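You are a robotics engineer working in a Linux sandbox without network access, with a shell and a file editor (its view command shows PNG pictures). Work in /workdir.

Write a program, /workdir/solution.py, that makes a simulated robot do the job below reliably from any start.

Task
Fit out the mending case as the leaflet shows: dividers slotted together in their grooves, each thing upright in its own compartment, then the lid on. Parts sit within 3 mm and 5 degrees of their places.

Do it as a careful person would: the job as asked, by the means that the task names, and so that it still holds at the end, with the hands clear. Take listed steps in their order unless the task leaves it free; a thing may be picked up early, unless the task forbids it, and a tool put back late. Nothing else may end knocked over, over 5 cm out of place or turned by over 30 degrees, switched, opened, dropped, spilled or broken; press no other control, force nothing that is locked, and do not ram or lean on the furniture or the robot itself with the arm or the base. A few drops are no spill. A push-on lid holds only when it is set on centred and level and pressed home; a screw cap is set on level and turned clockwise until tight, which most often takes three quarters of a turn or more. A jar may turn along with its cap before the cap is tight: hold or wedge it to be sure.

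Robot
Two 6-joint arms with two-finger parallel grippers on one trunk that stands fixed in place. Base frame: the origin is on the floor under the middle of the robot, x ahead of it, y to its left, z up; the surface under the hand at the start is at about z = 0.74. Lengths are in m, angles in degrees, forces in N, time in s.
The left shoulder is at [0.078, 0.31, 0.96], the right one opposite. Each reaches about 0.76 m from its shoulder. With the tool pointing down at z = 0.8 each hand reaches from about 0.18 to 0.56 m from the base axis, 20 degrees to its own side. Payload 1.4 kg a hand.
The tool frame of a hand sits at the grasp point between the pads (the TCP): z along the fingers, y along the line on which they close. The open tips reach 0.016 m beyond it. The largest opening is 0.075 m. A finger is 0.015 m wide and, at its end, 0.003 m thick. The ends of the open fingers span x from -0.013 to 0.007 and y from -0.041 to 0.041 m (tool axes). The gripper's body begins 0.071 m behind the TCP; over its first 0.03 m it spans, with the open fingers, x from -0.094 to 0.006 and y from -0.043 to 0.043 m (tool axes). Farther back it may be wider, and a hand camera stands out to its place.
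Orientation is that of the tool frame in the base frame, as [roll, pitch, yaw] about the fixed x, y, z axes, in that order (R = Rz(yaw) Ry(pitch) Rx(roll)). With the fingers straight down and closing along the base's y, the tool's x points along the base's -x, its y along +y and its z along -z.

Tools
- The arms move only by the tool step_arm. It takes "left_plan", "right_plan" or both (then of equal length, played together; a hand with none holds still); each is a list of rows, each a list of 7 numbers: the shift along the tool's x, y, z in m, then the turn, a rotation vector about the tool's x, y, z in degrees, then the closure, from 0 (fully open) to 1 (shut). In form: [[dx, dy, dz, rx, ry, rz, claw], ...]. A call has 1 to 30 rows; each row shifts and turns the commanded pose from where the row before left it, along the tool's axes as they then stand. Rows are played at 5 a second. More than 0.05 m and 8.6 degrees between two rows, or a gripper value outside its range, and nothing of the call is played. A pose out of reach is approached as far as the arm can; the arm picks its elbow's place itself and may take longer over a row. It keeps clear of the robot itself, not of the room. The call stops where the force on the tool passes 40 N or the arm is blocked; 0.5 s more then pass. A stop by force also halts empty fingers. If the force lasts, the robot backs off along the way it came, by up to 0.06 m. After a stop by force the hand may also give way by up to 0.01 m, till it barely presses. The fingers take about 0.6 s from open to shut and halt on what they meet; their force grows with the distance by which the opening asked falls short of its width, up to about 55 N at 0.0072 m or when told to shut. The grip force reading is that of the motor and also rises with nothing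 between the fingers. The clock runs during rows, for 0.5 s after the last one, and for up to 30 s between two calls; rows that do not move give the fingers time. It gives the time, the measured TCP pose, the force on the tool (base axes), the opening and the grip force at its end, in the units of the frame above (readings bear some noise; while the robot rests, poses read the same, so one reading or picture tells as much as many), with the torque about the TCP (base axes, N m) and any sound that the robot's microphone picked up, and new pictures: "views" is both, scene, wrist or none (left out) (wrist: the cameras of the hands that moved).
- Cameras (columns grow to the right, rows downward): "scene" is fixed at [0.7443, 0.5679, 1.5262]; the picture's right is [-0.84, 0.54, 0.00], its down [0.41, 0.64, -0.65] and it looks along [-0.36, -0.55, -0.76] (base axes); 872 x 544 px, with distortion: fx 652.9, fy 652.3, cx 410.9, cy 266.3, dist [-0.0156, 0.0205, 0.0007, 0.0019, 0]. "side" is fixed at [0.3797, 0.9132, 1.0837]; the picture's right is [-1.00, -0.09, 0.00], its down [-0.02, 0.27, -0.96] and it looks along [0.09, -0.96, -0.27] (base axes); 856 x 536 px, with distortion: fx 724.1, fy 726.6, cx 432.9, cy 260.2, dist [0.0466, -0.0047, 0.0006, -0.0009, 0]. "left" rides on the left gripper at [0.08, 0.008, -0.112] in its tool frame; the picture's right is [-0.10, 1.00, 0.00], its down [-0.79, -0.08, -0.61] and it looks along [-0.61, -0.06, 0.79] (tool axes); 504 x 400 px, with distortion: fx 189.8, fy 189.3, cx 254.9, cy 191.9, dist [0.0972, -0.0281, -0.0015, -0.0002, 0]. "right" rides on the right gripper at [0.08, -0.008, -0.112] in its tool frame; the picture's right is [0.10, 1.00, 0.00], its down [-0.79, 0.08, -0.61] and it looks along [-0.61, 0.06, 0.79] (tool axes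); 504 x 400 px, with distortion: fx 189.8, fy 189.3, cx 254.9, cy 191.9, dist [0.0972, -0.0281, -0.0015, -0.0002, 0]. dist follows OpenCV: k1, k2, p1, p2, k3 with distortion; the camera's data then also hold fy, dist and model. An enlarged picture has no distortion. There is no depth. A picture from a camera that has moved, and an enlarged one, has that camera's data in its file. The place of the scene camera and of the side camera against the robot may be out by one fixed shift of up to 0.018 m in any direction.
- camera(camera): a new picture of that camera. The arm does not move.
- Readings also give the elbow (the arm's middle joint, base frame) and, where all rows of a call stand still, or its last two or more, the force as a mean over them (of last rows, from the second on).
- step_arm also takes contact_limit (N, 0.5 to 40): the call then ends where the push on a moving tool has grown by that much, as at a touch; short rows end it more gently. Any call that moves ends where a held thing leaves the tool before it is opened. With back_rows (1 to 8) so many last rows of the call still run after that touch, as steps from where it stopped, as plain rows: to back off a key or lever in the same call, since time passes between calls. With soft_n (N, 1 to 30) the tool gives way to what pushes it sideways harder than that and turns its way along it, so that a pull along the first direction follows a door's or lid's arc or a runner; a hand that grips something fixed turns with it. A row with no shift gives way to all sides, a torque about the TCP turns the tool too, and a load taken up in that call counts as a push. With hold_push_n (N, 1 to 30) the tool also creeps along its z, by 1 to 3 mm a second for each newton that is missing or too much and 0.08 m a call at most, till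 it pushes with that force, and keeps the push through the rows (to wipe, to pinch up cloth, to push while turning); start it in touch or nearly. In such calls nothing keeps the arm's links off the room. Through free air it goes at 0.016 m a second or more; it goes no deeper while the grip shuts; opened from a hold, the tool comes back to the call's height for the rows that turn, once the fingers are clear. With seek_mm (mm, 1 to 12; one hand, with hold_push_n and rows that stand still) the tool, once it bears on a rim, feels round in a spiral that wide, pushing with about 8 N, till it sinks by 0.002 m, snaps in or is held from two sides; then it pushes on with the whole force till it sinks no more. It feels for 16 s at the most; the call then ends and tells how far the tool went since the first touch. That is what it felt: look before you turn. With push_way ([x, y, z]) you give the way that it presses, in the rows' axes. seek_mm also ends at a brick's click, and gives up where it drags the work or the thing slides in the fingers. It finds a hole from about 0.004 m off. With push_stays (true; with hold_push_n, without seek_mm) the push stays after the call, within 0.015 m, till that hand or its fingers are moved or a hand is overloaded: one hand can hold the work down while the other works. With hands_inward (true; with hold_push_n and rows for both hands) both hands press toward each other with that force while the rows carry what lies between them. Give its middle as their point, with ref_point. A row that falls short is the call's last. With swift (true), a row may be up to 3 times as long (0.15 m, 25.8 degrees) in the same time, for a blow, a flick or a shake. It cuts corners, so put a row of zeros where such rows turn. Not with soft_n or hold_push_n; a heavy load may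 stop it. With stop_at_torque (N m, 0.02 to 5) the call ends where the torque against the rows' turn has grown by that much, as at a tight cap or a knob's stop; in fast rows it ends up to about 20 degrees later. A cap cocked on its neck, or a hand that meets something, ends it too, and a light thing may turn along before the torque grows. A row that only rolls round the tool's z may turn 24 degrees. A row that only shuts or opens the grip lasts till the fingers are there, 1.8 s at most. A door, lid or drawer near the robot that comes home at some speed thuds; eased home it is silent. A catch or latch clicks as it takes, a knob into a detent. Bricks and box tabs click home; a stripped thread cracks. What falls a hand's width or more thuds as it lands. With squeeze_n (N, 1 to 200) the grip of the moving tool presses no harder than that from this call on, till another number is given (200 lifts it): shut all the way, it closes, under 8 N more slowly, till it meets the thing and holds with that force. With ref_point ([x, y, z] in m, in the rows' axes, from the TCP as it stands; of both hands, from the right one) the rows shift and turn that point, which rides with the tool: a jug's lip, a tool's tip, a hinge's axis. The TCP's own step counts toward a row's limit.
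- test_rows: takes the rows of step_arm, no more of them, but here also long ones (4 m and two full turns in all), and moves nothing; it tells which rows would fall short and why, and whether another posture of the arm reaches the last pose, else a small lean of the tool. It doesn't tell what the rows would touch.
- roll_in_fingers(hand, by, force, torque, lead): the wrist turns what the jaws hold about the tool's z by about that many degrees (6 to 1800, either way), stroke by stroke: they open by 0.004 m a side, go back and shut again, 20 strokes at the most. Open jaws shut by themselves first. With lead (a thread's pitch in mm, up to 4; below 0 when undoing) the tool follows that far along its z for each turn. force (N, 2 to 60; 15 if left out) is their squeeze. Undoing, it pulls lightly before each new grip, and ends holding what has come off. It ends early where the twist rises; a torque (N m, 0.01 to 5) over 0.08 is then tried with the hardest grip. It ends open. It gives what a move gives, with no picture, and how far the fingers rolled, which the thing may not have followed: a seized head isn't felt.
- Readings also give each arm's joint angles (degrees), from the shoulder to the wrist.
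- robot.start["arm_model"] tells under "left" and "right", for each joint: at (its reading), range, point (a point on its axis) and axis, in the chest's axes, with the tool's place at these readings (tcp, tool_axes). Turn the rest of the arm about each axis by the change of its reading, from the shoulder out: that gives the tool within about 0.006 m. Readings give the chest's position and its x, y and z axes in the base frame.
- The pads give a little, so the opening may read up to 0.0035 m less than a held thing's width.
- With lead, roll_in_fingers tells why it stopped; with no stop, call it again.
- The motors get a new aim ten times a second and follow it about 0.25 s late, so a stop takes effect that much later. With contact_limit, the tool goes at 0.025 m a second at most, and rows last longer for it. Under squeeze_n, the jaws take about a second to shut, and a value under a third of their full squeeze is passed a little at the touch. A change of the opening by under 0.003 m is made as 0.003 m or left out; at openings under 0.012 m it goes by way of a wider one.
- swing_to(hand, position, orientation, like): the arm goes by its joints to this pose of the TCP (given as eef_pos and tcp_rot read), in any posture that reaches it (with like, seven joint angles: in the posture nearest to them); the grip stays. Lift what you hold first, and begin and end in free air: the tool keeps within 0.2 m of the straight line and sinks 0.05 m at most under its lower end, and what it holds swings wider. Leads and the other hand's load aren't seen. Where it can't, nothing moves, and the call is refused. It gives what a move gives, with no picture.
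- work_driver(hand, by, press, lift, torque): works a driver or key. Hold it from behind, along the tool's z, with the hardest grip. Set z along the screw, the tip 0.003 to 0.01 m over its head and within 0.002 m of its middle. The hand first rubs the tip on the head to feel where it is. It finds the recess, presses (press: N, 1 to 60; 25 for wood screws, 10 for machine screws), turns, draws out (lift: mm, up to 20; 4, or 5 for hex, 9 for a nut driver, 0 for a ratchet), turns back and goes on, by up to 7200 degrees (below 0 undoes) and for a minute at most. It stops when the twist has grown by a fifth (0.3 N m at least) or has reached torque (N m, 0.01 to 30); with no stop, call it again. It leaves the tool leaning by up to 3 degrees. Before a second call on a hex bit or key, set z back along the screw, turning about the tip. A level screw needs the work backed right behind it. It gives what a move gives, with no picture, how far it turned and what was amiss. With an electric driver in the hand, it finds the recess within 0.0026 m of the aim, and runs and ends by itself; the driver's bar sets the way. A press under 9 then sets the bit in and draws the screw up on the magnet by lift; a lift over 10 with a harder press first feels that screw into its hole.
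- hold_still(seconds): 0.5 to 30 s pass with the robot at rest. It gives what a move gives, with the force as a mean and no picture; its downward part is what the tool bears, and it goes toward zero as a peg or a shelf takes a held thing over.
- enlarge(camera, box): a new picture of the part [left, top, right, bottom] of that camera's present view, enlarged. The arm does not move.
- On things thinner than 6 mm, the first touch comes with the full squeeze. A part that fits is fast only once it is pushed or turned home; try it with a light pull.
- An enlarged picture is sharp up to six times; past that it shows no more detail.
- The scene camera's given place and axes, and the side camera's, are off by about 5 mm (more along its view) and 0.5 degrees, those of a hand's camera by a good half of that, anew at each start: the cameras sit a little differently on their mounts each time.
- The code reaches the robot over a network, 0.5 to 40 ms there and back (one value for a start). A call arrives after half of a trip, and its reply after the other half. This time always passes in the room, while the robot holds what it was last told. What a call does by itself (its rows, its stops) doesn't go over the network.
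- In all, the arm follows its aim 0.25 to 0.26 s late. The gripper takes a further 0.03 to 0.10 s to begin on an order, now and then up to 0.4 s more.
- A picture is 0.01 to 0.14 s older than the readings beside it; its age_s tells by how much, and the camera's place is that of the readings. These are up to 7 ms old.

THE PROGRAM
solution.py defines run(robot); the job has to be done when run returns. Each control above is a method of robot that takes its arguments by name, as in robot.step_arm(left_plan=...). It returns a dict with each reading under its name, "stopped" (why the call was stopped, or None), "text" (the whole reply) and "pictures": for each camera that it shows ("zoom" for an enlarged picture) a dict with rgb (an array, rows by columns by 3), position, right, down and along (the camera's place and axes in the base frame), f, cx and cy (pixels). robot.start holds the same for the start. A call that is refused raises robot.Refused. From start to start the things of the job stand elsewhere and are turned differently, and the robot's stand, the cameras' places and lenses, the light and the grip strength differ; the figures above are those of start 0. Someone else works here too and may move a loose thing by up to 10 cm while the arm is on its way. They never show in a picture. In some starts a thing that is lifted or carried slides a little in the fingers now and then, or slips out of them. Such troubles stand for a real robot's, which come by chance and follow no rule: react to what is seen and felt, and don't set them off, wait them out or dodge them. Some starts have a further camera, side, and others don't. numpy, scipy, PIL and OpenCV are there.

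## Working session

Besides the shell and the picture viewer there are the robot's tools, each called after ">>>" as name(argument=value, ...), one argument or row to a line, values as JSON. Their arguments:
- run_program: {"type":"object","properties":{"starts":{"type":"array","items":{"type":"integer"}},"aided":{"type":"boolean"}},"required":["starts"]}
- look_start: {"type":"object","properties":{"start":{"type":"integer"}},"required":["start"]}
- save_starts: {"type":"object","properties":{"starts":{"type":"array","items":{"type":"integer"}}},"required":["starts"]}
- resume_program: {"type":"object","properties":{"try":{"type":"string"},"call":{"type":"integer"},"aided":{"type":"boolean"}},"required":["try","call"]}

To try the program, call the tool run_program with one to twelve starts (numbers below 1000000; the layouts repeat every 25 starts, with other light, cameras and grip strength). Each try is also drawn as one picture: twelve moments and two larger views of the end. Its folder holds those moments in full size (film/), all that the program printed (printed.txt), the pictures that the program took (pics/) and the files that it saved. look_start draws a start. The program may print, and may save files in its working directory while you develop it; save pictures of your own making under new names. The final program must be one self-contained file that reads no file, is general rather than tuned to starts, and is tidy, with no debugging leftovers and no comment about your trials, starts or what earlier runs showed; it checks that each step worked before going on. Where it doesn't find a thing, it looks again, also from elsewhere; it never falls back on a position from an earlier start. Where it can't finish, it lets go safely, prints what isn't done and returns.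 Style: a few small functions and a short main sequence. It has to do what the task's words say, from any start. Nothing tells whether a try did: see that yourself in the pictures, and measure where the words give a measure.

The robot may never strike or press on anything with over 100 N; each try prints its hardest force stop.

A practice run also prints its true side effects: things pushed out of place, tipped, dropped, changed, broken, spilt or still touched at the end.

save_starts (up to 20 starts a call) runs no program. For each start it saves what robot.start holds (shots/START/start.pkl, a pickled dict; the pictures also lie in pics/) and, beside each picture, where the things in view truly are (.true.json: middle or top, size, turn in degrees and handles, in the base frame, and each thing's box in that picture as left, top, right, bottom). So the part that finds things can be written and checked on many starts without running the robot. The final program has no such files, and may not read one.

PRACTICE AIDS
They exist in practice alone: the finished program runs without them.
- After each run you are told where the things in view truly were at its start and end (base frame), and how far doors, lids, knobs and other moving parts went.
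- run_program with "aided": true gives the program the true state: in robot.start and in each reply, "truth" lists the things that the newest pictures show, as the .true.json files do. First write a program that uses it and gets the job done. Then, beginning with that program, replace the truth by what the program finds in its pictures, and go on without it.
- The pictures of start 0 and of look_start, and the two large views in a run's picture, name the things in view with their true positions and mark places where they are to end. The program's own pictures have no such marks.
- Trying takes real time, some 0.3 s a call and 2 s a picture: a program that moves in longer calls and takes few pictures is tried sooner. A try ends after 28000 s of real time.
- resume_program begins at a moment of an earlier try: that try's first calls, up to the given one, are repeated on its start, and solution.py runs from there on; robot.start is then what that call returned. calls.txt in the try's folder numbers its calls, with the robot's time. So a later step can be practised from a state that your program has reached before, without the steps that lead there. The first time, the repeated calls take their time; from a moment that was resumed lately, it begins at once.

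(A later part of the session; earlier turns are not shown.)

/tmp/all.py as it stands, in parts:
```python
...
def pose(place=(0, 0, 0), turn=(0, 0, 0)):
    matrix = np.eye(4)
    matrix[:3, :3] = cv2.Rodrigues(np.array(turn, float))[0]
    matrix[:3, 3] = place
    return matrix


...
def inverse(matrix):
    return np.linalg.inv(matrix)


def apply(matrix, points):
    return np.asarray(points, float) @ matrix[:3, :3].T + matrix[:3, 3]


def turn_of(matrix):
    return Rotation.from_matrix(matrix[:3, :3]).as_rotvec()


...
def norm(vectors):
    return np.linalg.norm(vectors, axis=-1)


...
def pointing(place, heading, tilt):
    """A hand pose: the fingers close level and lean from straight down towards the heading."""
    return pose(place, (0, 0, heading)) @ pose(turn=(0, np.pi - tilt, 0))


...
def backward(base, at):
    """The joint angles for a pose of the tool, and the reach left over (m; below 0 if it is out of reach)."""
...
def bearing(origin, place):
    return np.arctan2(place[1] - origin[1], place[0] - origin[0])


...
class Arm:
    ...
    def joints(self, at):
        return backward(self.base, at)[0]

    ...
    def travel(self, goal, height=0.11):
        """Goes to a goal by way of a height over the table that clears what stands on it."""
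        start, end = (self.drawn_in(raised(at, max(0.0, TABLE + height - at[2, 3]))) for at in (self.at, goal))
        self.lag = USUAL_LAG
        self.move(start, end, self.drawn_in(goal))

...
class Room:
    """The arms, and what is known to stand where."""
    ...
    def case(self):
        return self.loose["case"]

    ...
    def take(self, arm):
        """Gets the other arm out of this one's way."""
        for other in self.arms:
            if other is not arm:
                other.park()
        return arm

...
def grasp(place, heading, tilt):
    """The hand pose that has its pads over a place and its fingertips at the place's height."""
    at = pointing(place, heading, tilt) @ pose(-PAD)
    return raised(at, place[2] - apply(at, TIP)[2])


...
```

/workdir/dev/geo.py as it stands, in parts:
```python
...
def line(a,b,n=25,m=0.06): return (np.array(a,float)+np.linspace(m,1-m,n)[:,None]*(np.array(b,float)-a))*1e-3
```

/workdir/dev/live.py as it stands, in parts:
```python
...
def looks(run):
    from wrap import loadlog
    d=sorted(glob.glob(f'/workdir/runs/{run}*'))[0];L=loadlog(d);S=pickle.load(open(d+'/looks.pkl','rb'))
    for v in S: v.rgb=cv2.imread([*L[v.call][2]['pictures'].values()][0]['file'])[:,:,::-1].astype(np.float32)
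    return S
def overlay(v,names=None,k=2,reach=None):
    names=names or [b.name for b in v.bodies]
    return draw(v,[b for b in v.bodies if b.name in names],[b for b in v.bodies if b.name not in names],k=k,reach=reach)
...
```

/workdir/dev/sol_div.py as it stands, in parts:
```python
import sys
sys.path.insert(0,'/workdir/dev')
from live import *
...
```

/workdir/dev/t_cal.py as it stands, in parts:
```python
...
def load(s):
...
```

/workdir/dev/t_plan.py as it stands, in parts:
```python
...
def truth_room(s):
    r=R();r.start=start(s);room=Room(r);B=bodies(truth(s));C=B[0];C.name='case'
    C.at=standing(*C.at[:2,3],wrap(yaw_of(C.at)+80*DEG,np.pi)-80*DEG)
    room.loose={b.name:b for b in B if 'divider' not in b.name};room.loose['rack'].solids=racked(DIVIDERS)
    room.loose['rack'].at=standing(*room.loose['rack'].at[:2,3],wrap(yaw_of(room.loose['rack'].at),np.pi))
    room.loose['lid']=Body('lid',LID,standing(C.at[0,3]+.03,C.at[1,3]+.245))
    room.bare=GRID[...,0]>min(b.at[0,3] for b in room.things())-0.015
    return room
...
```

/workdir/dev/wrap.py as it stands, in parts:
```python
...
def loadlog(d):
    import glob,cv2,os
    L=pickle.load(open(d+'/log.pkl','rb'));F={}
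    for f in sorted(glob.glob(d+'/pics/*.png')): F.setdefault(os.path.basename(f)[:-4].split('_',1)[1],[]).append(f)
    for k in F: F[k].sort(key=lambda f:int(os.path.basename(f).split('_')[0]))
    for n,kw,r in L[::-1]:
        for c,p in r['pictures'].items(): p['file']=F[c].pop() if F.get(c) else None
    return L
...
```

>>> run_program(
  starts=[3,4,6,7,8,9],
  aided=true,
)

```text
start 3: the program ran to its end; ended at 447 s after 204 calls; force stops 0; side effects: none; picture: runs/031_start3/film.png
truly, at the start (base frame, m): mending case middle [0.511, 0.23, 0.754], turned -89.0 degrees; long divider middle [0.569, 0.035, 0.757], turned -165.0 degrees; long divider middle [0.588, -0.033, 0.757], turned -165.0 degrees; short divider middle [0.56, 0.068, 0.757], turned -165.0 degrees; short divider middle [0.578, 0.001, 0.757], turned -165.0 degrees; short divider middle [0.597, -0.067, 0.757], turned -165.0 degrees; grey darning wool middle [0.337, 0.208, 0.761], turned 146.0 degrees; brown darning wool middle [0.297, 0.395, 0.761], turned 74.0 degrees; blue darning wool middle [0.291, 0.062, 0.761], turned -165.0 degrees; black darning wool middle [0.329, -0.093, 0.761], turned 161.0 degrees; red button tube middle [0.34, 0.497, 0.762], turned 58.0 degrees; white button tube middle [0.529, 0.377, 0.762], turned 155.0 degrees; green button tube middle [0.352, 0.026, 0.762], turned -82.0 degrees; purple needle case middle [0.403, 0.087, 0.763], turned 25.0 degrees; orange pin pot middle [0.334, 0.139, 0.758], turned 7.0 degrees; yellow beeswax block middle [0.248, 0.174, 0.757], turned 172.0 degrees
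truly, at the end (base frame, m): mending case middle [0.511, 0.23, 0.754], turned -89.0 degrees; long divider middle [0.569, 0.035, 0.757], turned -165.0 degrees; long divider middle [0.588, -0.033, 0.757], turned -165.0 degrees; short divider middle [0.56, 0.068, 0.757], turned -165.0 degrees; short divider middle [0.578, 0.001, 0.757], turned -165.0 degrees; short divider middle [0.597, -0.067, 0.757], turned -165.0 degrees; grey darning wool middle [0.361, 0.396, 0.761], turned -178.0 degrees; brown darning wool middle [0.297, 0.395, 0.761], turned 74.0 degrees; blue darning wool middle [0.308, 0.006, 0.761], turned -155.0 degrees; black darning wool middle [0.329, -0.093, 0.761], turned 161.0 degrees; red button tube middle [0.34, 0.497, 0.762], turned 58.0 degrees; white button tube middle [0.529, 0.377, 0.762], turned 155.0 degrees; green button tube middle [0.257, -0.062, 0.762], turned -81.0 degrees; purple needle case middle [0.389, -0.094, 0.763], turned 8.0 degrees; orange pin pot middle [0.259, -0.132, 0.758], turned -28.0 degrees; yellow beeswax block middle [0.248, 0.174, 0.757], turned 172.0 degrees
TROUBLE first long divider the blue wool is not where it was look 22
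checkpoint t1 call 62 cpu 40 real 178
TROUBLE first long divider the thimble is not where it was look 42
checkpoint t2 call 129 cpu 56 real 277
TROUBLE first long divider the thimble is not where it was look 52
checkpoint t3 call 156 cpu 67 real 322
TROUBLE first long divider the thimble is not where it was look 62
checkpoint t4 call 183 cpu 77 real 367
calls 205 looks 71 cpu 81 real 396

start 4: the program ran to its end; ended at 493 s after 224 calls; force stops 0; side effects: none; picture: runs/031_start4/film.png
truly, at the start (base frame, m): mending case middle [0.544, 0.174, 0.754], turned 170.0 degrees; long divider middle [0.568, -0.011, 0.757], turned -175.0 degrees; long divider middle [0.574, -0.08, 0.757], turned -175.0 degrees; short divider middle [0.565, 0.024, 0.757], turned -175.0 degrees; short divider middle [0.571, -0.046, 0.757], turned -175.0 degrees; short divider middle [0.577, -0.115, 0.757], turned -175.0 degrees; grey darning wool middle [0.437, -0.028, 0.761], turned -19.0 degrees; brown darning wool middle [0.339, 0.497, 0.761], turned 93.0 degrees; blue darning wool middle [0.635, -0.172, 0.761], turned -84.0 degrees; black darning wool middle [0.38, 0.128, 0.761], turned 171.0 degrees; red button tube middle [0.373, 0.213, 0.762], turned 124.0 degrees; white button tube middle [0.38, 0.447, 0.762], turned -16.0 degrees; green button tube middle [0.432, -0.115, 0.762], turned 158.0 degrees; purple needle case middle [0.304, 0.146, 0.763], turned 156.0 degrees; orange pin pot middle [0.383, 0.277, 0.758], turned 12.0 degrees; yellow beeswax block middle [0.374, 0.352, 0.757], turned 114.0 degrees
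truly, at the end (base frame, m): mending case middle [0.547, 0.173, 0.754], turned 170.0 degrees; long divider middle [0.568, -0.011, 0.757], turned -175.0 degrees; long divider middle [0.574, -0.08, 0.757], turned -175.0 degrees; short divider middle [0.565, 0.024, 0.757], turned -175.0 degrees; short divider middle [0.571, -0.046, 0.757], turned -175.0 degrees; short divider middle [0.577, -0.115, 0.757], turned -175.0 degrees; grey darning wool middle [0.437, -0.028, 0.761], turned -19.0 degrees; brown darning wool middle [0.339, 0.497, 0.761], turned 93.0 degrees; blue darning wool middle [0.635, -0.172, 0.761], turned -84.0 degrees; black darning wool middle [0.302, 0.271, 0.761], turned -167.0 degrees; red button tube middle [0.302, 0.342, 0.762], turned 150.0 degrees; white button tube middle [0.38, 0.447, 0.762], turned -16.0 degrees; green button tube middle [0.432, -0.115, 0.762], turned 158.0 degrees; purple needle case middle [0.299, -0.014, 0.763], turned 145.0 degrees; orange pin pot middle [0.383, 0.277, 0.758], turned 12.0 degrees; yellow beeswax block middle [0.374, 0.352, 0.757], turned 114.0 degrees
TROUBLE first long divider the fingers missed the case's wall look 32
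checkpoint t1 call 98 cpu 44 real 235
TROUBLE first long divider the fingers missed the case's wall look 44
checkpoint t2 call 131 cpu 56 real 290
TROUBLE first long divider the fingers missed the case's wall look 56
checkpoint t3 call 164 cpu 66 real 342
TROUBLE first long divider the fingers missed the case's wall look 69
checkpoint t4 call 200 cpu 77 real 400
calls 225 looks 79 cpu 85 real 442

start 6: the program ran to its end; ended at 1065 s after 558 calls; force stops 0; side effects: none; picture: runs/031_start6/film.png
truly, at the start (base frame, m): mending case middle [0.592, 0.086, 0.754], turned -77.0 degrees; long divider middle [0.557, -0.13, 0.757], turned 175.0 degrees; long divider middle [0.55, -0.2, 0.757], turned 175.0 degrees; short divider middle [0.56, -0.095, 0.757], turned 175.0 degrees; short divider middle [0.554, -0.165, 0.757], turned 175.0 degrees; short divider middle [0.547, -0.235, 0.757], turned 175.0 degrees; grey darning wool middle [0.411, -0.059, 0.761], turned 101.0 degrees; brown darning wool middle [0.428, 0.104, 0.761], turned 146.0 degrees; blue darning wool middle [0.347, -0.253, 0.761], turned -93.0 degrees; black darning wool middle [0.406, -0.238, 0.761], turned 158.0 degrees; red button tube middle [0.407, 0.011, 0.762], turned 147.0 degrees; white button tube middle [0.376, 0.343, 0.762], turned 95.0 degrees; green button tube middle [0.335, -0.006, 0.762], turned -69.0 degrees; purple needle case middle [0.303, 0.341, 0.763], turned -154.0 degrees; orange pin pot middle [0.298, 0.272, 0.758], turned -11.0 degrees; yellow beeswax block middle [0.456, 0.174, 0.757], turned 159.0 degrees
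truly, at the end (base frame, m): mending case middle [0.531, 0.044, 0.754], turned -86.0 degrees; long divider middle [0.552, 0.046, 0.757], turned -85.0 degrees; long divider middle [0.509, 0.043, 0.757], turned -85.0 degrees; short divider middle [0.531, 0.045, 0.757], turned -176.0 degrees; short divider middle [0.527, 0.092, 0.757], turned -176.0 degrees; short divider middle [0.534, -0.004, 0.757], turned -176.0 degrees; grey darning wool middle [0.569, 0.12, 0.767], turned 128.0 degrees; brown darning wool middle [0.572, 0.071, 0.767], turned 139.0 degrees; blue darning wool middle [0.576, 0.023, 0.767], turned -107.0 degrees; black darning wool middle [0.579, -0.025, 0.767], turned 176.0 degrees; red button tube middle [0.526, 0.117, 0.768], turned -175.0 degrees; white button tube middle [0.529, 0.068, 0.768], turned 83.0 degrees; green button tube middle [0.533, 0.019, 0.768], turned -70.0 degrees; purple needle case middle [0.536, -0.027, 0.769], turned 101.0 degrees; orange pin pot middle [0.482, 0.112, 0.764], turned -18.0 degrees; yellow beeswax block middle [0.485, 0.065, 0.763], turned 159.0 degrees
calls 559 looks 174 cpu 151 real 949

start 7: the program ran to its end; ended at 1013 s after 538 calls; force stops 0; side effects: none; picture: runs/031_start7/film.png
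truly, at the start (base frame, m): mending case middle [0.519, 0.073, 0.754], turned -84.0 degrees; long divider middle [0.506, -0.124, 0.757], turned 173.0 degrees; long divider middle [0.497, -0.193, 0.757], turned 173.0 degrees; short divider middle [0.51, -0.089, 0.757], turned 173.0 degrees; short divider middle [0.502, -0.159, 0.757], turned 173.0 degrees; short divider middle [0.493, -0.228, 0.757], turned 173.0 degrees; grey darning wool middle [0.373, 0.143, 0.761], turned -21.0 degrees; brown darning wool middle [0.351, 0.235, 0.761], turned -97.0 degrees; blue darning wool middle [0.309, -0.024, 0.761], turned -128.0 degrees; black darning wool middle [0.557, -0.351, 0.761], turned 64.0 degrees; red button tube middle [0.398, 0.088, 0.762], turned 15.0 degrees; white button tube middle [0.306, 0.062, 0.762], turned 21.0 degrees; green button tube middle [0.39, -0.304, 0.762], turned 111.0 degrees; purple needle case middle [0.373, -0.11, 0.763], turned 10.0 degrees; orange pin pot middle [0.279, 0.124, 0.758], turned -130.0 degrees; yellow beeswax block middle [0.337, 0.344, 0.757], turned 131.0 degrees
truly, at the end (base frame, m): mending case middle [0.512, 0.052, 0.754], turned -92.0 degrees; long divider middle [0.534, 0.051, 0.757], turned -92.0 degrees; long divider middle [0.491, 0.053, 0.757], turned -92.0 degrees; short divider middle [0.512, 0.051, 0.757], turned 178.0 degrees; short divider middle [0.514, 0.099, 0.757], turned 178.0 degrees; short divider middle [0.51, 0.004, 0.757], turned 178.0 degrees; grey darning wool middle [0.559, 0.123, 0.767], turned -14.0 degrees; brown darning wool middle [0.557, 0.075, 0.767], turned -97.0 degrees; blue darning wool middle [0.556, 0.026, 0.767], turned -116.0 degrees; black darning wool middle [0.553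, -0.021, 0.767], turned 114.0 degrees; red button tube middle [0.516, 0.124, 0.768], turned 25.0 degrees; white button tube middle [0.513, 0.076, 0.768], turned 50.0 degrees; green button tube middle [0.51, 0.027, 0.768], turned 149.0 degrees; purple needle case middle [0.509, -0.019, 0.769], turned -1.0 degrees; orange pin pot middle [0.472, 0.125, 0.764], turned -114.0 degrees; yellow beeswax block middle [0.47, 0.077, 0.763], turned 81.0 degrees
calls 539 looks 178 cpu 145 real 964

start 8: the program ran to its end; ended at 1200 s after 625 calls; force stops 0; side effects: none; picture: runs/031_start8/film.png
truly, at the start (base frame, m): mending case middle [0.619, 0.079, 0.754], turned -97.0 degrees; long divider middle [0.618, -0.11, 0.757], turned 173.0 degrees; long divider middle [0.609, -0.18, 0.757], turned 173.0 degrees; short divider middle [0.622, -0.076, 0.757], turned 173.0 degrees; short divider middle [0.614, -0.145, 0.757], turned 173.0 degrees; short divider middle [0.605, -0.215, 0.757], turned 173.0 degrees; grey darning wool middle [0.376, 0.258, 0.761], turned -171.0 degrees; brown darning wool middle [0.461, 0.111, 0.761], turned 117.0 degrees; blue darning wool middle [0.342, -0.111, 0.761], turned -59.0 degrees; black darning wool middle [0.456, -0.226, 0.761], turned 4.0 degrees; red button tube middle [0.407, 0.34, 0.762], turned -22.0 degrees; white button tube middle [0.35, 0.438, 0.762], turned -96.0 degrees; green button tube middle [0.389, -0.164, 0.762], turned -65.0 degrees; purple needle case middle [0.371, 0.201, 0.763], turned 154.0 degrees; orange pin pot middle [0.426, -0.049, 0.758], turned -101.0 degrees; yellow beeswax block middle [0.384, 0.097, 0.757], turned -35.0 degrees
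truly, at the end (base frame, m): mending case middle [0.478, 0.079, 0.754], turned -84.0 degrees; long divider middle [0.5, 0.081, 0.757], turned -84.0 degrees; long divider middle [0.456, 0.077, 0.757], turned -84.0 degrees; short divider middle [0.478, 0.079, 0.757], turned -174.0 degrees; short divider middle [0.473, 0.127, 0.757], turned -174.0 degrees; short divider middle [0.483, 0.032, 0.757], turned -174.0 degrees; grey darning wool middle [0.516, 0.155, 0.767], turned 178.0 degrees; brown darning wool middle [0.519, 0.107, 0.767], turned 93.0 degrees; blue darning wool middle [0.524, 0.061, 0.767], turned -42.0 degrees; black darning wool middle [0.528, 0.013, 0.767], turned 40.0 degrees; red button tube middle [0.471, 0.15, 0.768], turned -49.0 degrees; white button tube middle [0.477, 0.104, 0.768], turned -136.0 degrees; green button tube middle [0.481, 0.054, 0.768], turned -47.0 degrees; purple needle case middle [0.485, 0.008, 0.769], turned 137.0 degrees; orange pin pot middle [0.426, 0.147, 0.764], turned -68.0 degrees; yellow beeswax block middle [0.432, 0.1, 0.763], turned -38.0 degrees
TROUBLE first long divider the case is not where it was look 25
checkpoint t1 call 71 cpu 48 real 211
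calls 626 looks 197 cpu 175 real 1109

start 9: the program ran to its end; ended at 201 s after 96 calls; force stops 0; side effects: mc thimble is still touched; picture: runs/031_start9/film.png
truly, at the start (base frame, m): mending case middle [0.53, 0.158, 0.754], turned -172.0 degrees; long divider middle [0.495, -0.012, 0.757], turned -180.0 degrees; long divider middle [0.495, -0.082, 0.757], turned -180.0 degrees; short divider middle [0.495, 0.023, 0.757], turned -180.0 degrees; short divider middle [0.495, -0.047, 0.757], turned -180.0 degrees; short divider middle [0.495, -0.117, 0.757], turned -180.0 degrees; grey darning wool middle [0.458, 0.307, 0.761], turned -126.0 degrees; brown darning wool middle [0.334, 0.278, 0.761], turned 171.0 degrees; blue darning wool middle [0.287, -0.027, 0.761], turned 170.0 degrees; black darning wool middle [0.434, -0.193, 0.761], turned -117.0 degrees; red button tube middle [0.304, 0.049, 0.762], turned -66.0 degrees; white button tube middle [0.272, 0.241, 0.762], turned 10.0 degrees; green button tube middle [0.586, -0.195, 0.762], turned 141.0 degrees; purple needle case middle [0.268, 0.302, 0.763], turned 116.0 degrees; orange pin pot middle [0.354, -0.092, 0.758], turned -143.0 degrees; yellow beeswax block middle [0.263, 0.445, 0.757], turned -168.0 degrees
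truly, at the end (base frame, m): mending case middle [0.53, 0.158, 0.754], turned -172.0 degrees; long divider middle [0.495, -0.012, 0.757], turned -180.0 degrees; long divider middle [0.495, -0.082, 0.757], turned -180.0 degrees; short divider middle [0.495, 0.023, 0.757], turned -180.0 degrees; short divider middle [0.495, -0.047, 0.757], turned -180.0 degrees; short divider middle [0.495, -0.117, 0.757], turned -180.0 degrees; grey darning wool middle [0.458, 0.307, 0.761], turned -126.0 degrees; brown darning wool middle [0.334, 0.278, 0.761], turned 171.0 degrees; blue darning wool middle [0.287, -0.027, 0.761], turned 170.0 degrees; black darning wool middle [0.434, -0.193, 0.761], turned -117.0 degrees; red button tube middle [0.339, -0.011, 0.762], turned -75.0 degrees; white button tube middle [0.272, 0.241, 0.762], turned 10.0 degrees; green button tube middle [0.586, -0.195, 0.762], turned 141.0 degrees; purple needle case middle [0.268, 0.302, 0.763], turned 116.0 degrees; orange pin pot middle [0.354, -0.092, 0.758], turned -143.0 degrees; yellow beeswax block middle [0.263, 0.445, 0.757], turned -168.0 degrees
TROUBLE first long divider the right arm was stopped: out of reach look 30
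checkpoint t1 call 92 cpu 47 real 232
END the right arm was stopped: out of reach
calls 97 looks 32 cpu 47 real 239
```

```bash
cd /workdir; cat > dev/moves.py <<'EOF'
# lists changes of true places that happened with no hand near, and all stops and sounds
from live import *
from wrap import loadlog
for run in sys.argv[1:]:
    L=loadlog('runs/'+run);last={};out=[]
    for i,(n,k,r) in enumerate(L):
        if r.get('stopped') or 'heard' in r.get('text','') or 'out of reach' in r.get('text',''): out.append(f"{i}:"+' '.join(l[:110] for l in r['text'].split('\n') if 'heard' in l or 'reach' in l or 'stopped' in l))
        for t in r.get('truth',[]) or []:
            if 'divider' in t['name']: continue
            p=np.array(t['centre']);o=last.get(t['name'])
            if o is not None and norm(p-o[0])>.005:
                near=min((norm(np.array(x[2][a+'_eef_pos'])-o[0]) for x in L[o[1]:i+1] if 'left_eef_pos' in x[2] for a in('left','right')),default=1)
                if near>(.15 if 'mend' in t['name'] else .05) and o[0][2]<.77 or t['tilt']>8: out.append(f"{o[1]}-{i}:{t['name'][:9]} {((p-o[0])*1000).round().astype(int).tolist()} tilt {t['tilt']} hand {near:.2f} t={L[i][2].get('t')}")
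            last[t['name']]=p,i
    print(run,*out,sep='\n   ')
EOF
dev/py dev/moves.py 031_start{3,4,6,7,8,9}; grep -E "^\[(2[0-2]|4[0-2])\]" runs/031_start3/notes.txt | cut -c1-120 | head -14; grep seek runs/031_start3/notes.txt | grep thimble; grep -E "^\[(3[0-2])\]" runs/031_start4/notes.txt| cut -c1-120|head -5; grep -E "^\[(2[3-5])\]" runs/031_start8/notes.txt| cut -c1-120|head -5;  tail -5 runs/031_start9/notes.txt; dev/py - <<'EOF'
from live import *
ims=[]
for run,i,names in(('031_start3',22,['blue wool']),('031_start3',42,['thimble']),('031_start4',32,['case']),('031_start8',25,['case'])):
    v=looks(run)[i];ims.append(cv2.resize(overlay(v,names,k=2),(630,500),interpolation=cv2.INTER_AREA))
cv2.imwrite('/tmp/a.png',np.vstack([np.hstack(ims[:2]),np.hstack(ims[2:])]))
EOF
```

```text
031_start3
   60-61:blue darn [17, -56, 0] tilt 0 hand 0.06 t=141.0
031_start4
031_start6
031_start7
031_start8
031_start9
   92:right hand out of reach, approached as far as the arm can: row 5 (row 5: the arm would meet the robot's body; 
   96:right hand out of reach, approached as far as the arm can: row 5 (row 5: the arm would meet the robot's body; 
[20] refit grey wool [ 0.627  0.399 -0.358] [ 0.002 -0.    -0.   ] 0.80 0.67
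[20] grip grey wool 28.00
[21] load grey wool [ 2.  -0.3 -0.3] [-0.2 -1.5 -0. ] 0.89
[21] aside blue wool [ 0.27 -0.04  0.74] 0.01 right
[22] refit blue wool [0. 0. 0.] [0. 0. 0.] 0.00 0.00
[22] checkpoint t1 call 62 cpu 40 real 178
[40] load pin pot [ 1.7 -0.3 -0.9] [-0.1 -2.  -0. ] 1.00
[40] aside thimble [0.255 0.47  0.74 ] 0.83 left
[41] refit thimble [ 6.4 -0.4 -3.2] [-0.001 -0.002  0.   ] 1.00 0.71
[42] refit thimble [-3.9  1.   2.5] [-0. -0. -0.] 0.20 0.18
[42] checkpoint t2 call 129 cpu 56 real 277
[17] seek thimble 0 0.56 [0.403 0.209 0.74 ]
[30] refit case [-2.2 -2.8 -2.7] [-1.8 -0.5 -0.1] 0.98 0.88
[31] refit case [-0.9 -2.2 -0.9] [ 0.422 -0.243  0.142] 0.89 0.81
[32] refit case [ 0.1 -1.2  0.2] [ 0.396 -0.322 -0.141] 0.81 0.73
[32] checkpoint t1 call 98 cpu 44 real 235
[23] refit chalk [-1.  -0.4  0.6] [ 0.005 -0.    -0.   ] 1.00 0.50
[23] grip chalk 26.90
[24] load chalk [ 1.1 -0.  -0.1] [ 0.007 -0.626  0.   ] 0.92
[25] refit case [ 0.2 10.  -0.2] [0.  0.5 2.2] 0.18 0.09
[25] checkpoint t1 call 71 cpu 48 real 211
[29] refit thimble [-0.16   0.275  0.717] [-0.001 -0.     0.   ] 0.95 0.70
[29] grip thimble 17.50
[30] load thimble [ 1.1 -0.1  0.2] [ 0.025 -0.124 -0.   ] 0.91
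[30] checkpoint t1 call 92 cpu 47 real 232
[31] load thimble [ 0.07  -0.027 -0.073] [ 0.027  0.099 -0.   ] 0.86
```

View /tmp/a.png

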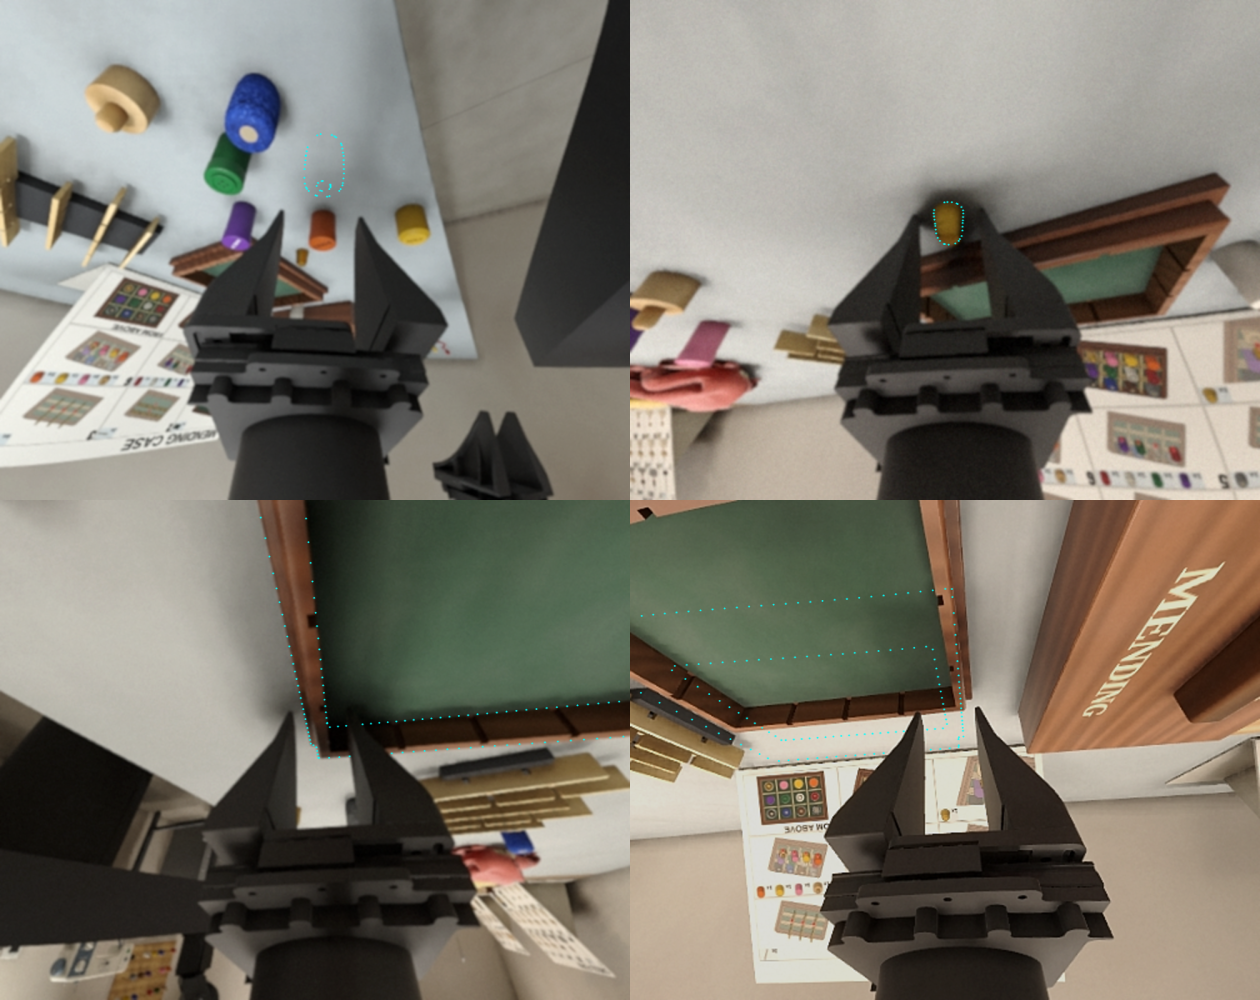

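```bash
cd /workdir; dev/py - <<'EOF'
from live import *
from wrap import loadlog
L=loadlog('runs/031_start4')
for n,k,r in L[96:99]: print(n,r.get('left_gripper_width'),r.get('left_eef_pos'),r.get('left_tcp_rot'))
room=pickle.load(open('runs/031_start4/room_t1.pkl','rb'));a=room.left
print('tip in case',apply(inverse(room.case.at)@a.at,TIP)/MM,'pad',apply(inverse(room.case.at)@a.at,PAD)/MM,room.case.at[:3,3])
L=loadlog('runs/031_start8');last=None
for i,(n,k,r) in enumerate(L[:75]):
    g=[(t['centre'],t['yaw']) for t in r.get('truth',[]) or [] if 'mend' in t['name']]
    if g and g!=last: print(i,n,g,r.get('t'),r.get('left_eef_pos'),[x[2].get('left_eef_pos') for x in L[i-2:i]]);last=g
L=loadlog('runs/031_start9')
print([l for l in L[92][2]['text'].split('\n') if 'reach' in l]);r=L[92][2];print(r['right_eef_pos'],r['right_tcp_rot'],r['right_elbow'],r['right_joint angles'])
L=loadlog('runs/031_start3')
for i in range(54,62): r=L[i][2];print(i,L[i][0],r.get('t'),r.get('left_eef_pos'),r.get('right_eef_pos'),[t['centre'] for t in r.get('truth',[]) or [] if 'blue' in t['name']])
EOF
grep aside runs/031_start9/notes.txt
```

```text
step_arm 0.0321 [0.441, 0.1469, 0.7694] [178.8, 18.7, 78.2]
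camera None None None
step_arm 0.0131 [0.4393, 0.1475, 0.7687] [179.1, 18.7, 78.7]
tip in case [-99.51 -32.95  15.4 ] pad [-99.42 -39.47  25.79] [0.54 0.17 0.74]
0 start [([0.619, 0.079, 0.754], -97.0)] 0.0 [0.3503, 0.1803, 0.9581] []
70 step_arm [([0.559, 0.094, 0.754], -94.0)] 159.8 [0.5866, 0.1814, 0.816] [[0.4261, 0.2617, 0.8163], [0.4266, 0.2613, 0.8172]]
72 step_arm [([0.54, 0.1, 0.754], -94.0)] 162.3 [0.5858, 0.1819, 0.86] [[0.5866, 0.1814, 0.816], None]
["right hand out of reach, approached as far as the arm can: row 5 (row 5: the arm would meet the robot's body; short by 0.004 m and 0.0 degrees)"]
[0.2642, -0.1019, 0.7814] [-178.3, 20.7, -136.1] [0.1171, -0.2419, 1.2169] [45.2, 13.4, 0.0, 141.0, 4.9, 92.1, 1.2]
54 camera None None None [[0.291, 0.062, 0.761]]
55 step_arm 125.7 [0.3572, 0.3965, 0.7783] [0.2187, -0.4498, 0.929] [[0.291, 0.062, 0.761]]
56 step_arm 126.8 [0.3574, 0.3957, 0.7773] [0.2187, -0.4498, 0.929] [[0.291, 0.062, 0.761]]
57 step_arm 128.3 [0.3562, 0.3951, 0.8176] [0.2187, -0.4498, 0.9291] [[0.291, 0.062, 0.761]]
58 step_arm 133.2 [0.2268, 0.445, 0.9266] [0.2188, -0.4498, 0.9291] [[0.291, 0.062, 0.761]]
59 swing_to 133.9 [0.2195, 0.45, 0.9284] [0.2188, -0.4498, 0.9291] [[0.291, 0.062, 0.761]]
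60 step_arm 135.0 [0.2196, 0.45, 0.9284] [0.2188, -0.4499, 0.9292] [[0.291, 0.062, 0.761]]
61 step_arm 141.0 [0.2197, 0.4501, 0.9285] [0.2941, 0.0434, 0.8229] [[0.308, 0.006, 0.761]]
[17] aside red button tube [ 0.345 -0.01   0.74 ] 0.01 right
[20] aside chalk [0.405 0.275 0.74 ] 0.01 left
[24] aside stand [0.33 0.35 0.74] 0.06 left
[27] aside thimble [ 0.27 -0.1   0.74] 0.79 right
```

```bash
cd /workdir; cp solution.py dev/sol_full.py; cat > solution.py <<'EOF'
import sys
sys.path.insert(0,'/workdir/dev')
from live import *
def run(robot):
    room=Room(robot);rng=np.random.default_rng(0);out=[]
    for a in room.arms:
        room.take(a);a.travel(pointing((.36,.2*a.side,.88),0,.2))
        while len([o for o in out if o[0]==a.name])<450:
            P=np.array([rng.uniform(.2,.36),rng.uniform(-.15,.55)*a.side,TABLE+rng.choice([.002,.025,.025,.07,.11])])
            g=grasp(P,bearing(a.base,P)+rng.uniform(-60,60)*DEG,rng.uniform(5,35)*DEG)
            if backward(a.base,g)[1]<.003: continue
            rows=[];prev=a.aim
            for at in(pose(((.08,0,.05)))@g,g):
                s=inverse(prev)@at;prev=at;rows.append([*s[:3,3].tolist(),*(turn_of(s)/DEG).tolist(),.5])
            try: t=robot.test_rows(**{a.name+'_plan':rows})['text']
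            except robot.Refused as e: t='REF '+str(e)
            out.append((a.name,g,t))
    pickle.dump(out,open('probe.pkl','wb'))
    import collections,re
    print(collections.Counter(re.sub(r'[-\d.]+','#',o[2])[:150] for o in out).most_common(8))
EOF
```

```text
(no output)
```

>>> run_program(
  starts=[9],
  aided=true,
)

```text
start 9: the program ran to its end; ended at 29 s after 906 calls; force stops 0; side effects: none; picture: runs/032_start9/film.png
truly, at the start (base frame, m): mending case middle [0.53, 0.158, 0.754], turned -172.0 degrees; long divider middle [0.495, -0.012, 0.757], turned -180.0 degrees; long divider middle [0.495, -0.082, 0.757], turned -180.0 degrees; short divider middle [0.495, 0.023, 0.757], turned -180.0 degrees; short divider middle [0.495, -0.047, 0.757], turned -180.0 degrees; short divider middle [0.495, -0.117, 0.757], turned -180.0 degrees; grey darning wool middle [0.458, 0.307, 0.761], turned -126.0 degrees; brown darning wool middle [0.334, 0.278, 0.761], turned 171.0 degrees; blue darning wool middle [0.287, -0.027, 0.761], turned 170.0 degrees; black darning wool middle [0.434, -0.193, 0.761], turned -117.0 degrees; red button tube middle [0.304, 0.049, 0.762], turned -66.0 degrees; white button tube middle [0.272, 0.241, 0.762], turned 10.0 degrees; green button tube middle [0.586, -0.195, 0.762], turned 141.0 degrees; purple needle case middle [0.268, 0.302, 0.763], turned 116.0 degrees; orange pin pot middle [0.354, -0.092, 0.758], turned -143.0 degrees; yellow beeswax block middle [0.263, 0.445, 0.757], turned -168.0 degrees
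truly, at the end (base frame, m): mending case middle [0.53, 0.158, 0.754], turned -172.0 degrees; long divider middle [0.495, -0.012, 0.757], turned -180.0 degrees; long divider middle [0.495, -0.082, 0.757], turned -180.0 degrees; short divider middle [0.495, 0.023, 0.757], turned -180.0 degrees; short divider middle [0.495, -0.047, 0.757], turned -180.0 degrees; short divider middle [0.495, -0.117, 0.757], turned -180.0 degrees; grey darning wool middle [0.458, 0.307, 0.761], turned -126.0 degrees; brown darning wool middle [0.334, 0.278, 0.761], turned 171.0 degrees; blue darning wool middle [0.287, -0.027, 0.761], turned 170.0 degrees; black darning wool middle [0.434, -0.193, 0.761], turned -117.0 degrees; red button tube middle [0.304, 0.049, 0.762], turned -66.0 degrees; white button tube middle [0.272, 0.241, 0.762], turned 10.0 degrees; green button tube middle [0.586, -0.195, 0.762], turned 141.0 degrees; purple needle case middle [0.268, 0.302, 0.763], turned 116.0 degrees; orange pin pot middle [0.354, -0.092, 0.758], turned -143.0 degrees; yellow beeswax block middle [0.263, 0.445, 0.757], turned -168.0 degrees
[('every row is in reach', 742), ("left hand would fall short: row # (row #: the arm would meet the robot's body; short by # m and # degrees; no clear posture reaches the last pose from", 76), ("right hand would fall short: row # (row #: the arm would meet the robot's body; short by # m and # degrees; no clear posture reaches the last pose fro", 64), ("left hand would fall short: row # (row #: the arm can't take that pose from this posture; short by # m and # degrees; another posture of the arm reach", 6), ('left hand would fall short: row # (row #: joint # at its end (# is at the shoulder); short by # m and # degrees; another posture of the arm reaches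 th', 4), ('right hand would fall short: row # (row #: joint # at its end (# is at the shoulder); short by # m and # degrees; another posture of the arm reaches t', 4), ("left hand would fall short: row #, # (row #: the arm can't take that pose from this posture; short by # m and # degrees; another posture of the arm re", 1), ("left hand would fall short: row #, # (row #: the arm would meet the robot's body; short by # m and # degrees; no clear posture reaches the last pose f", 1)]
```

```bash
cd /workdir; cp dev/sol_full.py solution.py; dev/py - <<'EOF'
from live import *
import re
from t_plan import truth_room
room=truth_room(9)
O=pickle.load(open('runs/032_start9/probe.pkl','rb'))
im=np.full((700,1400,3),255,np.uint8)
rows=[]
for n,g,t in O:
    a=getattr(room,n);body="robot's body" in t;other='fall short' in t and not body
    cam=apply(g,(.08,.008*a.side,-.112));w=apply(g,-TOOL)
    rows.append((body,other,cam[0],cam[1]*a.side,cam[2],*(a.joints(g)/DEG*[a.side,1,1,1,a.side,a.side]),w[0],w[1]*a.side,w[2]))
    col=(0,0,255) if body else (255,0,0) if other else (0,170,0)
    cv2.circle(im,(int(100+cam[1]*a.side*1000),int(650-cam[0]*2000)),3,col,-1)
    cv2.circle(im,(int(750+(cam[2]-.75)*2500),int(650-cam[0]*2000)),3,col,-1)
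for x in(.1,.15,.2,.25): cv2.line(im,(0,int(650-x*2000)),(1400,int(650-x*2000)),(200,200,200));cv2.putText(im,str(x),(0,int(650-x*2000)),0,.5,(0,0,0))
for y in(0,.1,.2,.3,.4,.5): cv2.putText(im,str(y),(int(100+y*1000),690),0,.5,(0,0,0))
for z in(.8,.85,.9,.95): cv2.putText(im,str(z),(int(750+(z-.75)*2500),690),0,.5,(0,0,0))
cv2.imwrite('/tmp/a.png',im)
R=np.array(rows);print(R[R[:,1]>0][:,2:].round(2))
EOF
```

```text
[[  0.31  -0.05   0.86 -58.95  77.42  29.74  65.76   1.98  15.51   0.34  -0.16   0.93]
 [  0.29   0.01   0.96 -56.5   46.37  64.44  58.37   2.32  11.98   0.32  -0.1    1.04]
 [  0.24  -0.04   0.92 -54.6   49.85  67.37  53.54  -5.83 -31.98   0.34  -0.09   1.  ]
 [  0.31   0.     0.88 -55.3   56.9   64.89  48.54   2.34  13.5    0.34  -0.11   0.95]
 [  0.23  -0.12   0.85 -58.87  67.64  49.09  52.93 -10.98 -46.22   0.33  -0.15   0.93]
 [  0.4   -0.     0.88 -53.8   59.75  59.14  54.7    9.52  55.83   0.36  -0.1    0.95]
 [  0.26  -0.06   0.85 -53.68  62.02  60.31  47.45  -6.06 -30.36   0.36  -0.11   0.93]
 [  0.22  -0.13   0.83 -60.45  62.18  60.31  45.82 -19.08 -57.66   0.31  -0.14   0.93]
 [  0.2   -0.04   0.93 -63.19  53.57  60.93  60.4   -1.64 -17.74   0.28  -0.13   1.  ]
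 [  0.14  -0.07   0.97 -69.79  48.07  61.56  64.41  -3.88 -32.96   0.22  -0.15   1.04]
 [  0.25  -0.09   0.86 -52.16  61.1   62.21  52.3   -6.57 -56.12   0.36  -0.09   0.93]
 [  0.23  -0.05   0.88 -62.94  58.2   62.38  47.87  -2.15 -10.4    0.29  -0.15   0.95]
 [  0.23  -0.1    0.93 -54.8   58.26  51.84  65.34  -6.08 -53.03   0.35  -0.11   1.  ]
 [  0.33   0.04   0.96 -52.    44.66  67.42  58.57   4.31  24.54   0.35  -0.07   1.04]
 [  0.23  -0.06   0.88 -58.45  61.24  56.65  56.03  -3.15 -27.24   0.32  -0.13   0.95]
 [  0.25  -0.01   0.97 -48.04  42.25  71.96  61.88  -3.13 -38.55   0.36  -0.04   1.04]]
```

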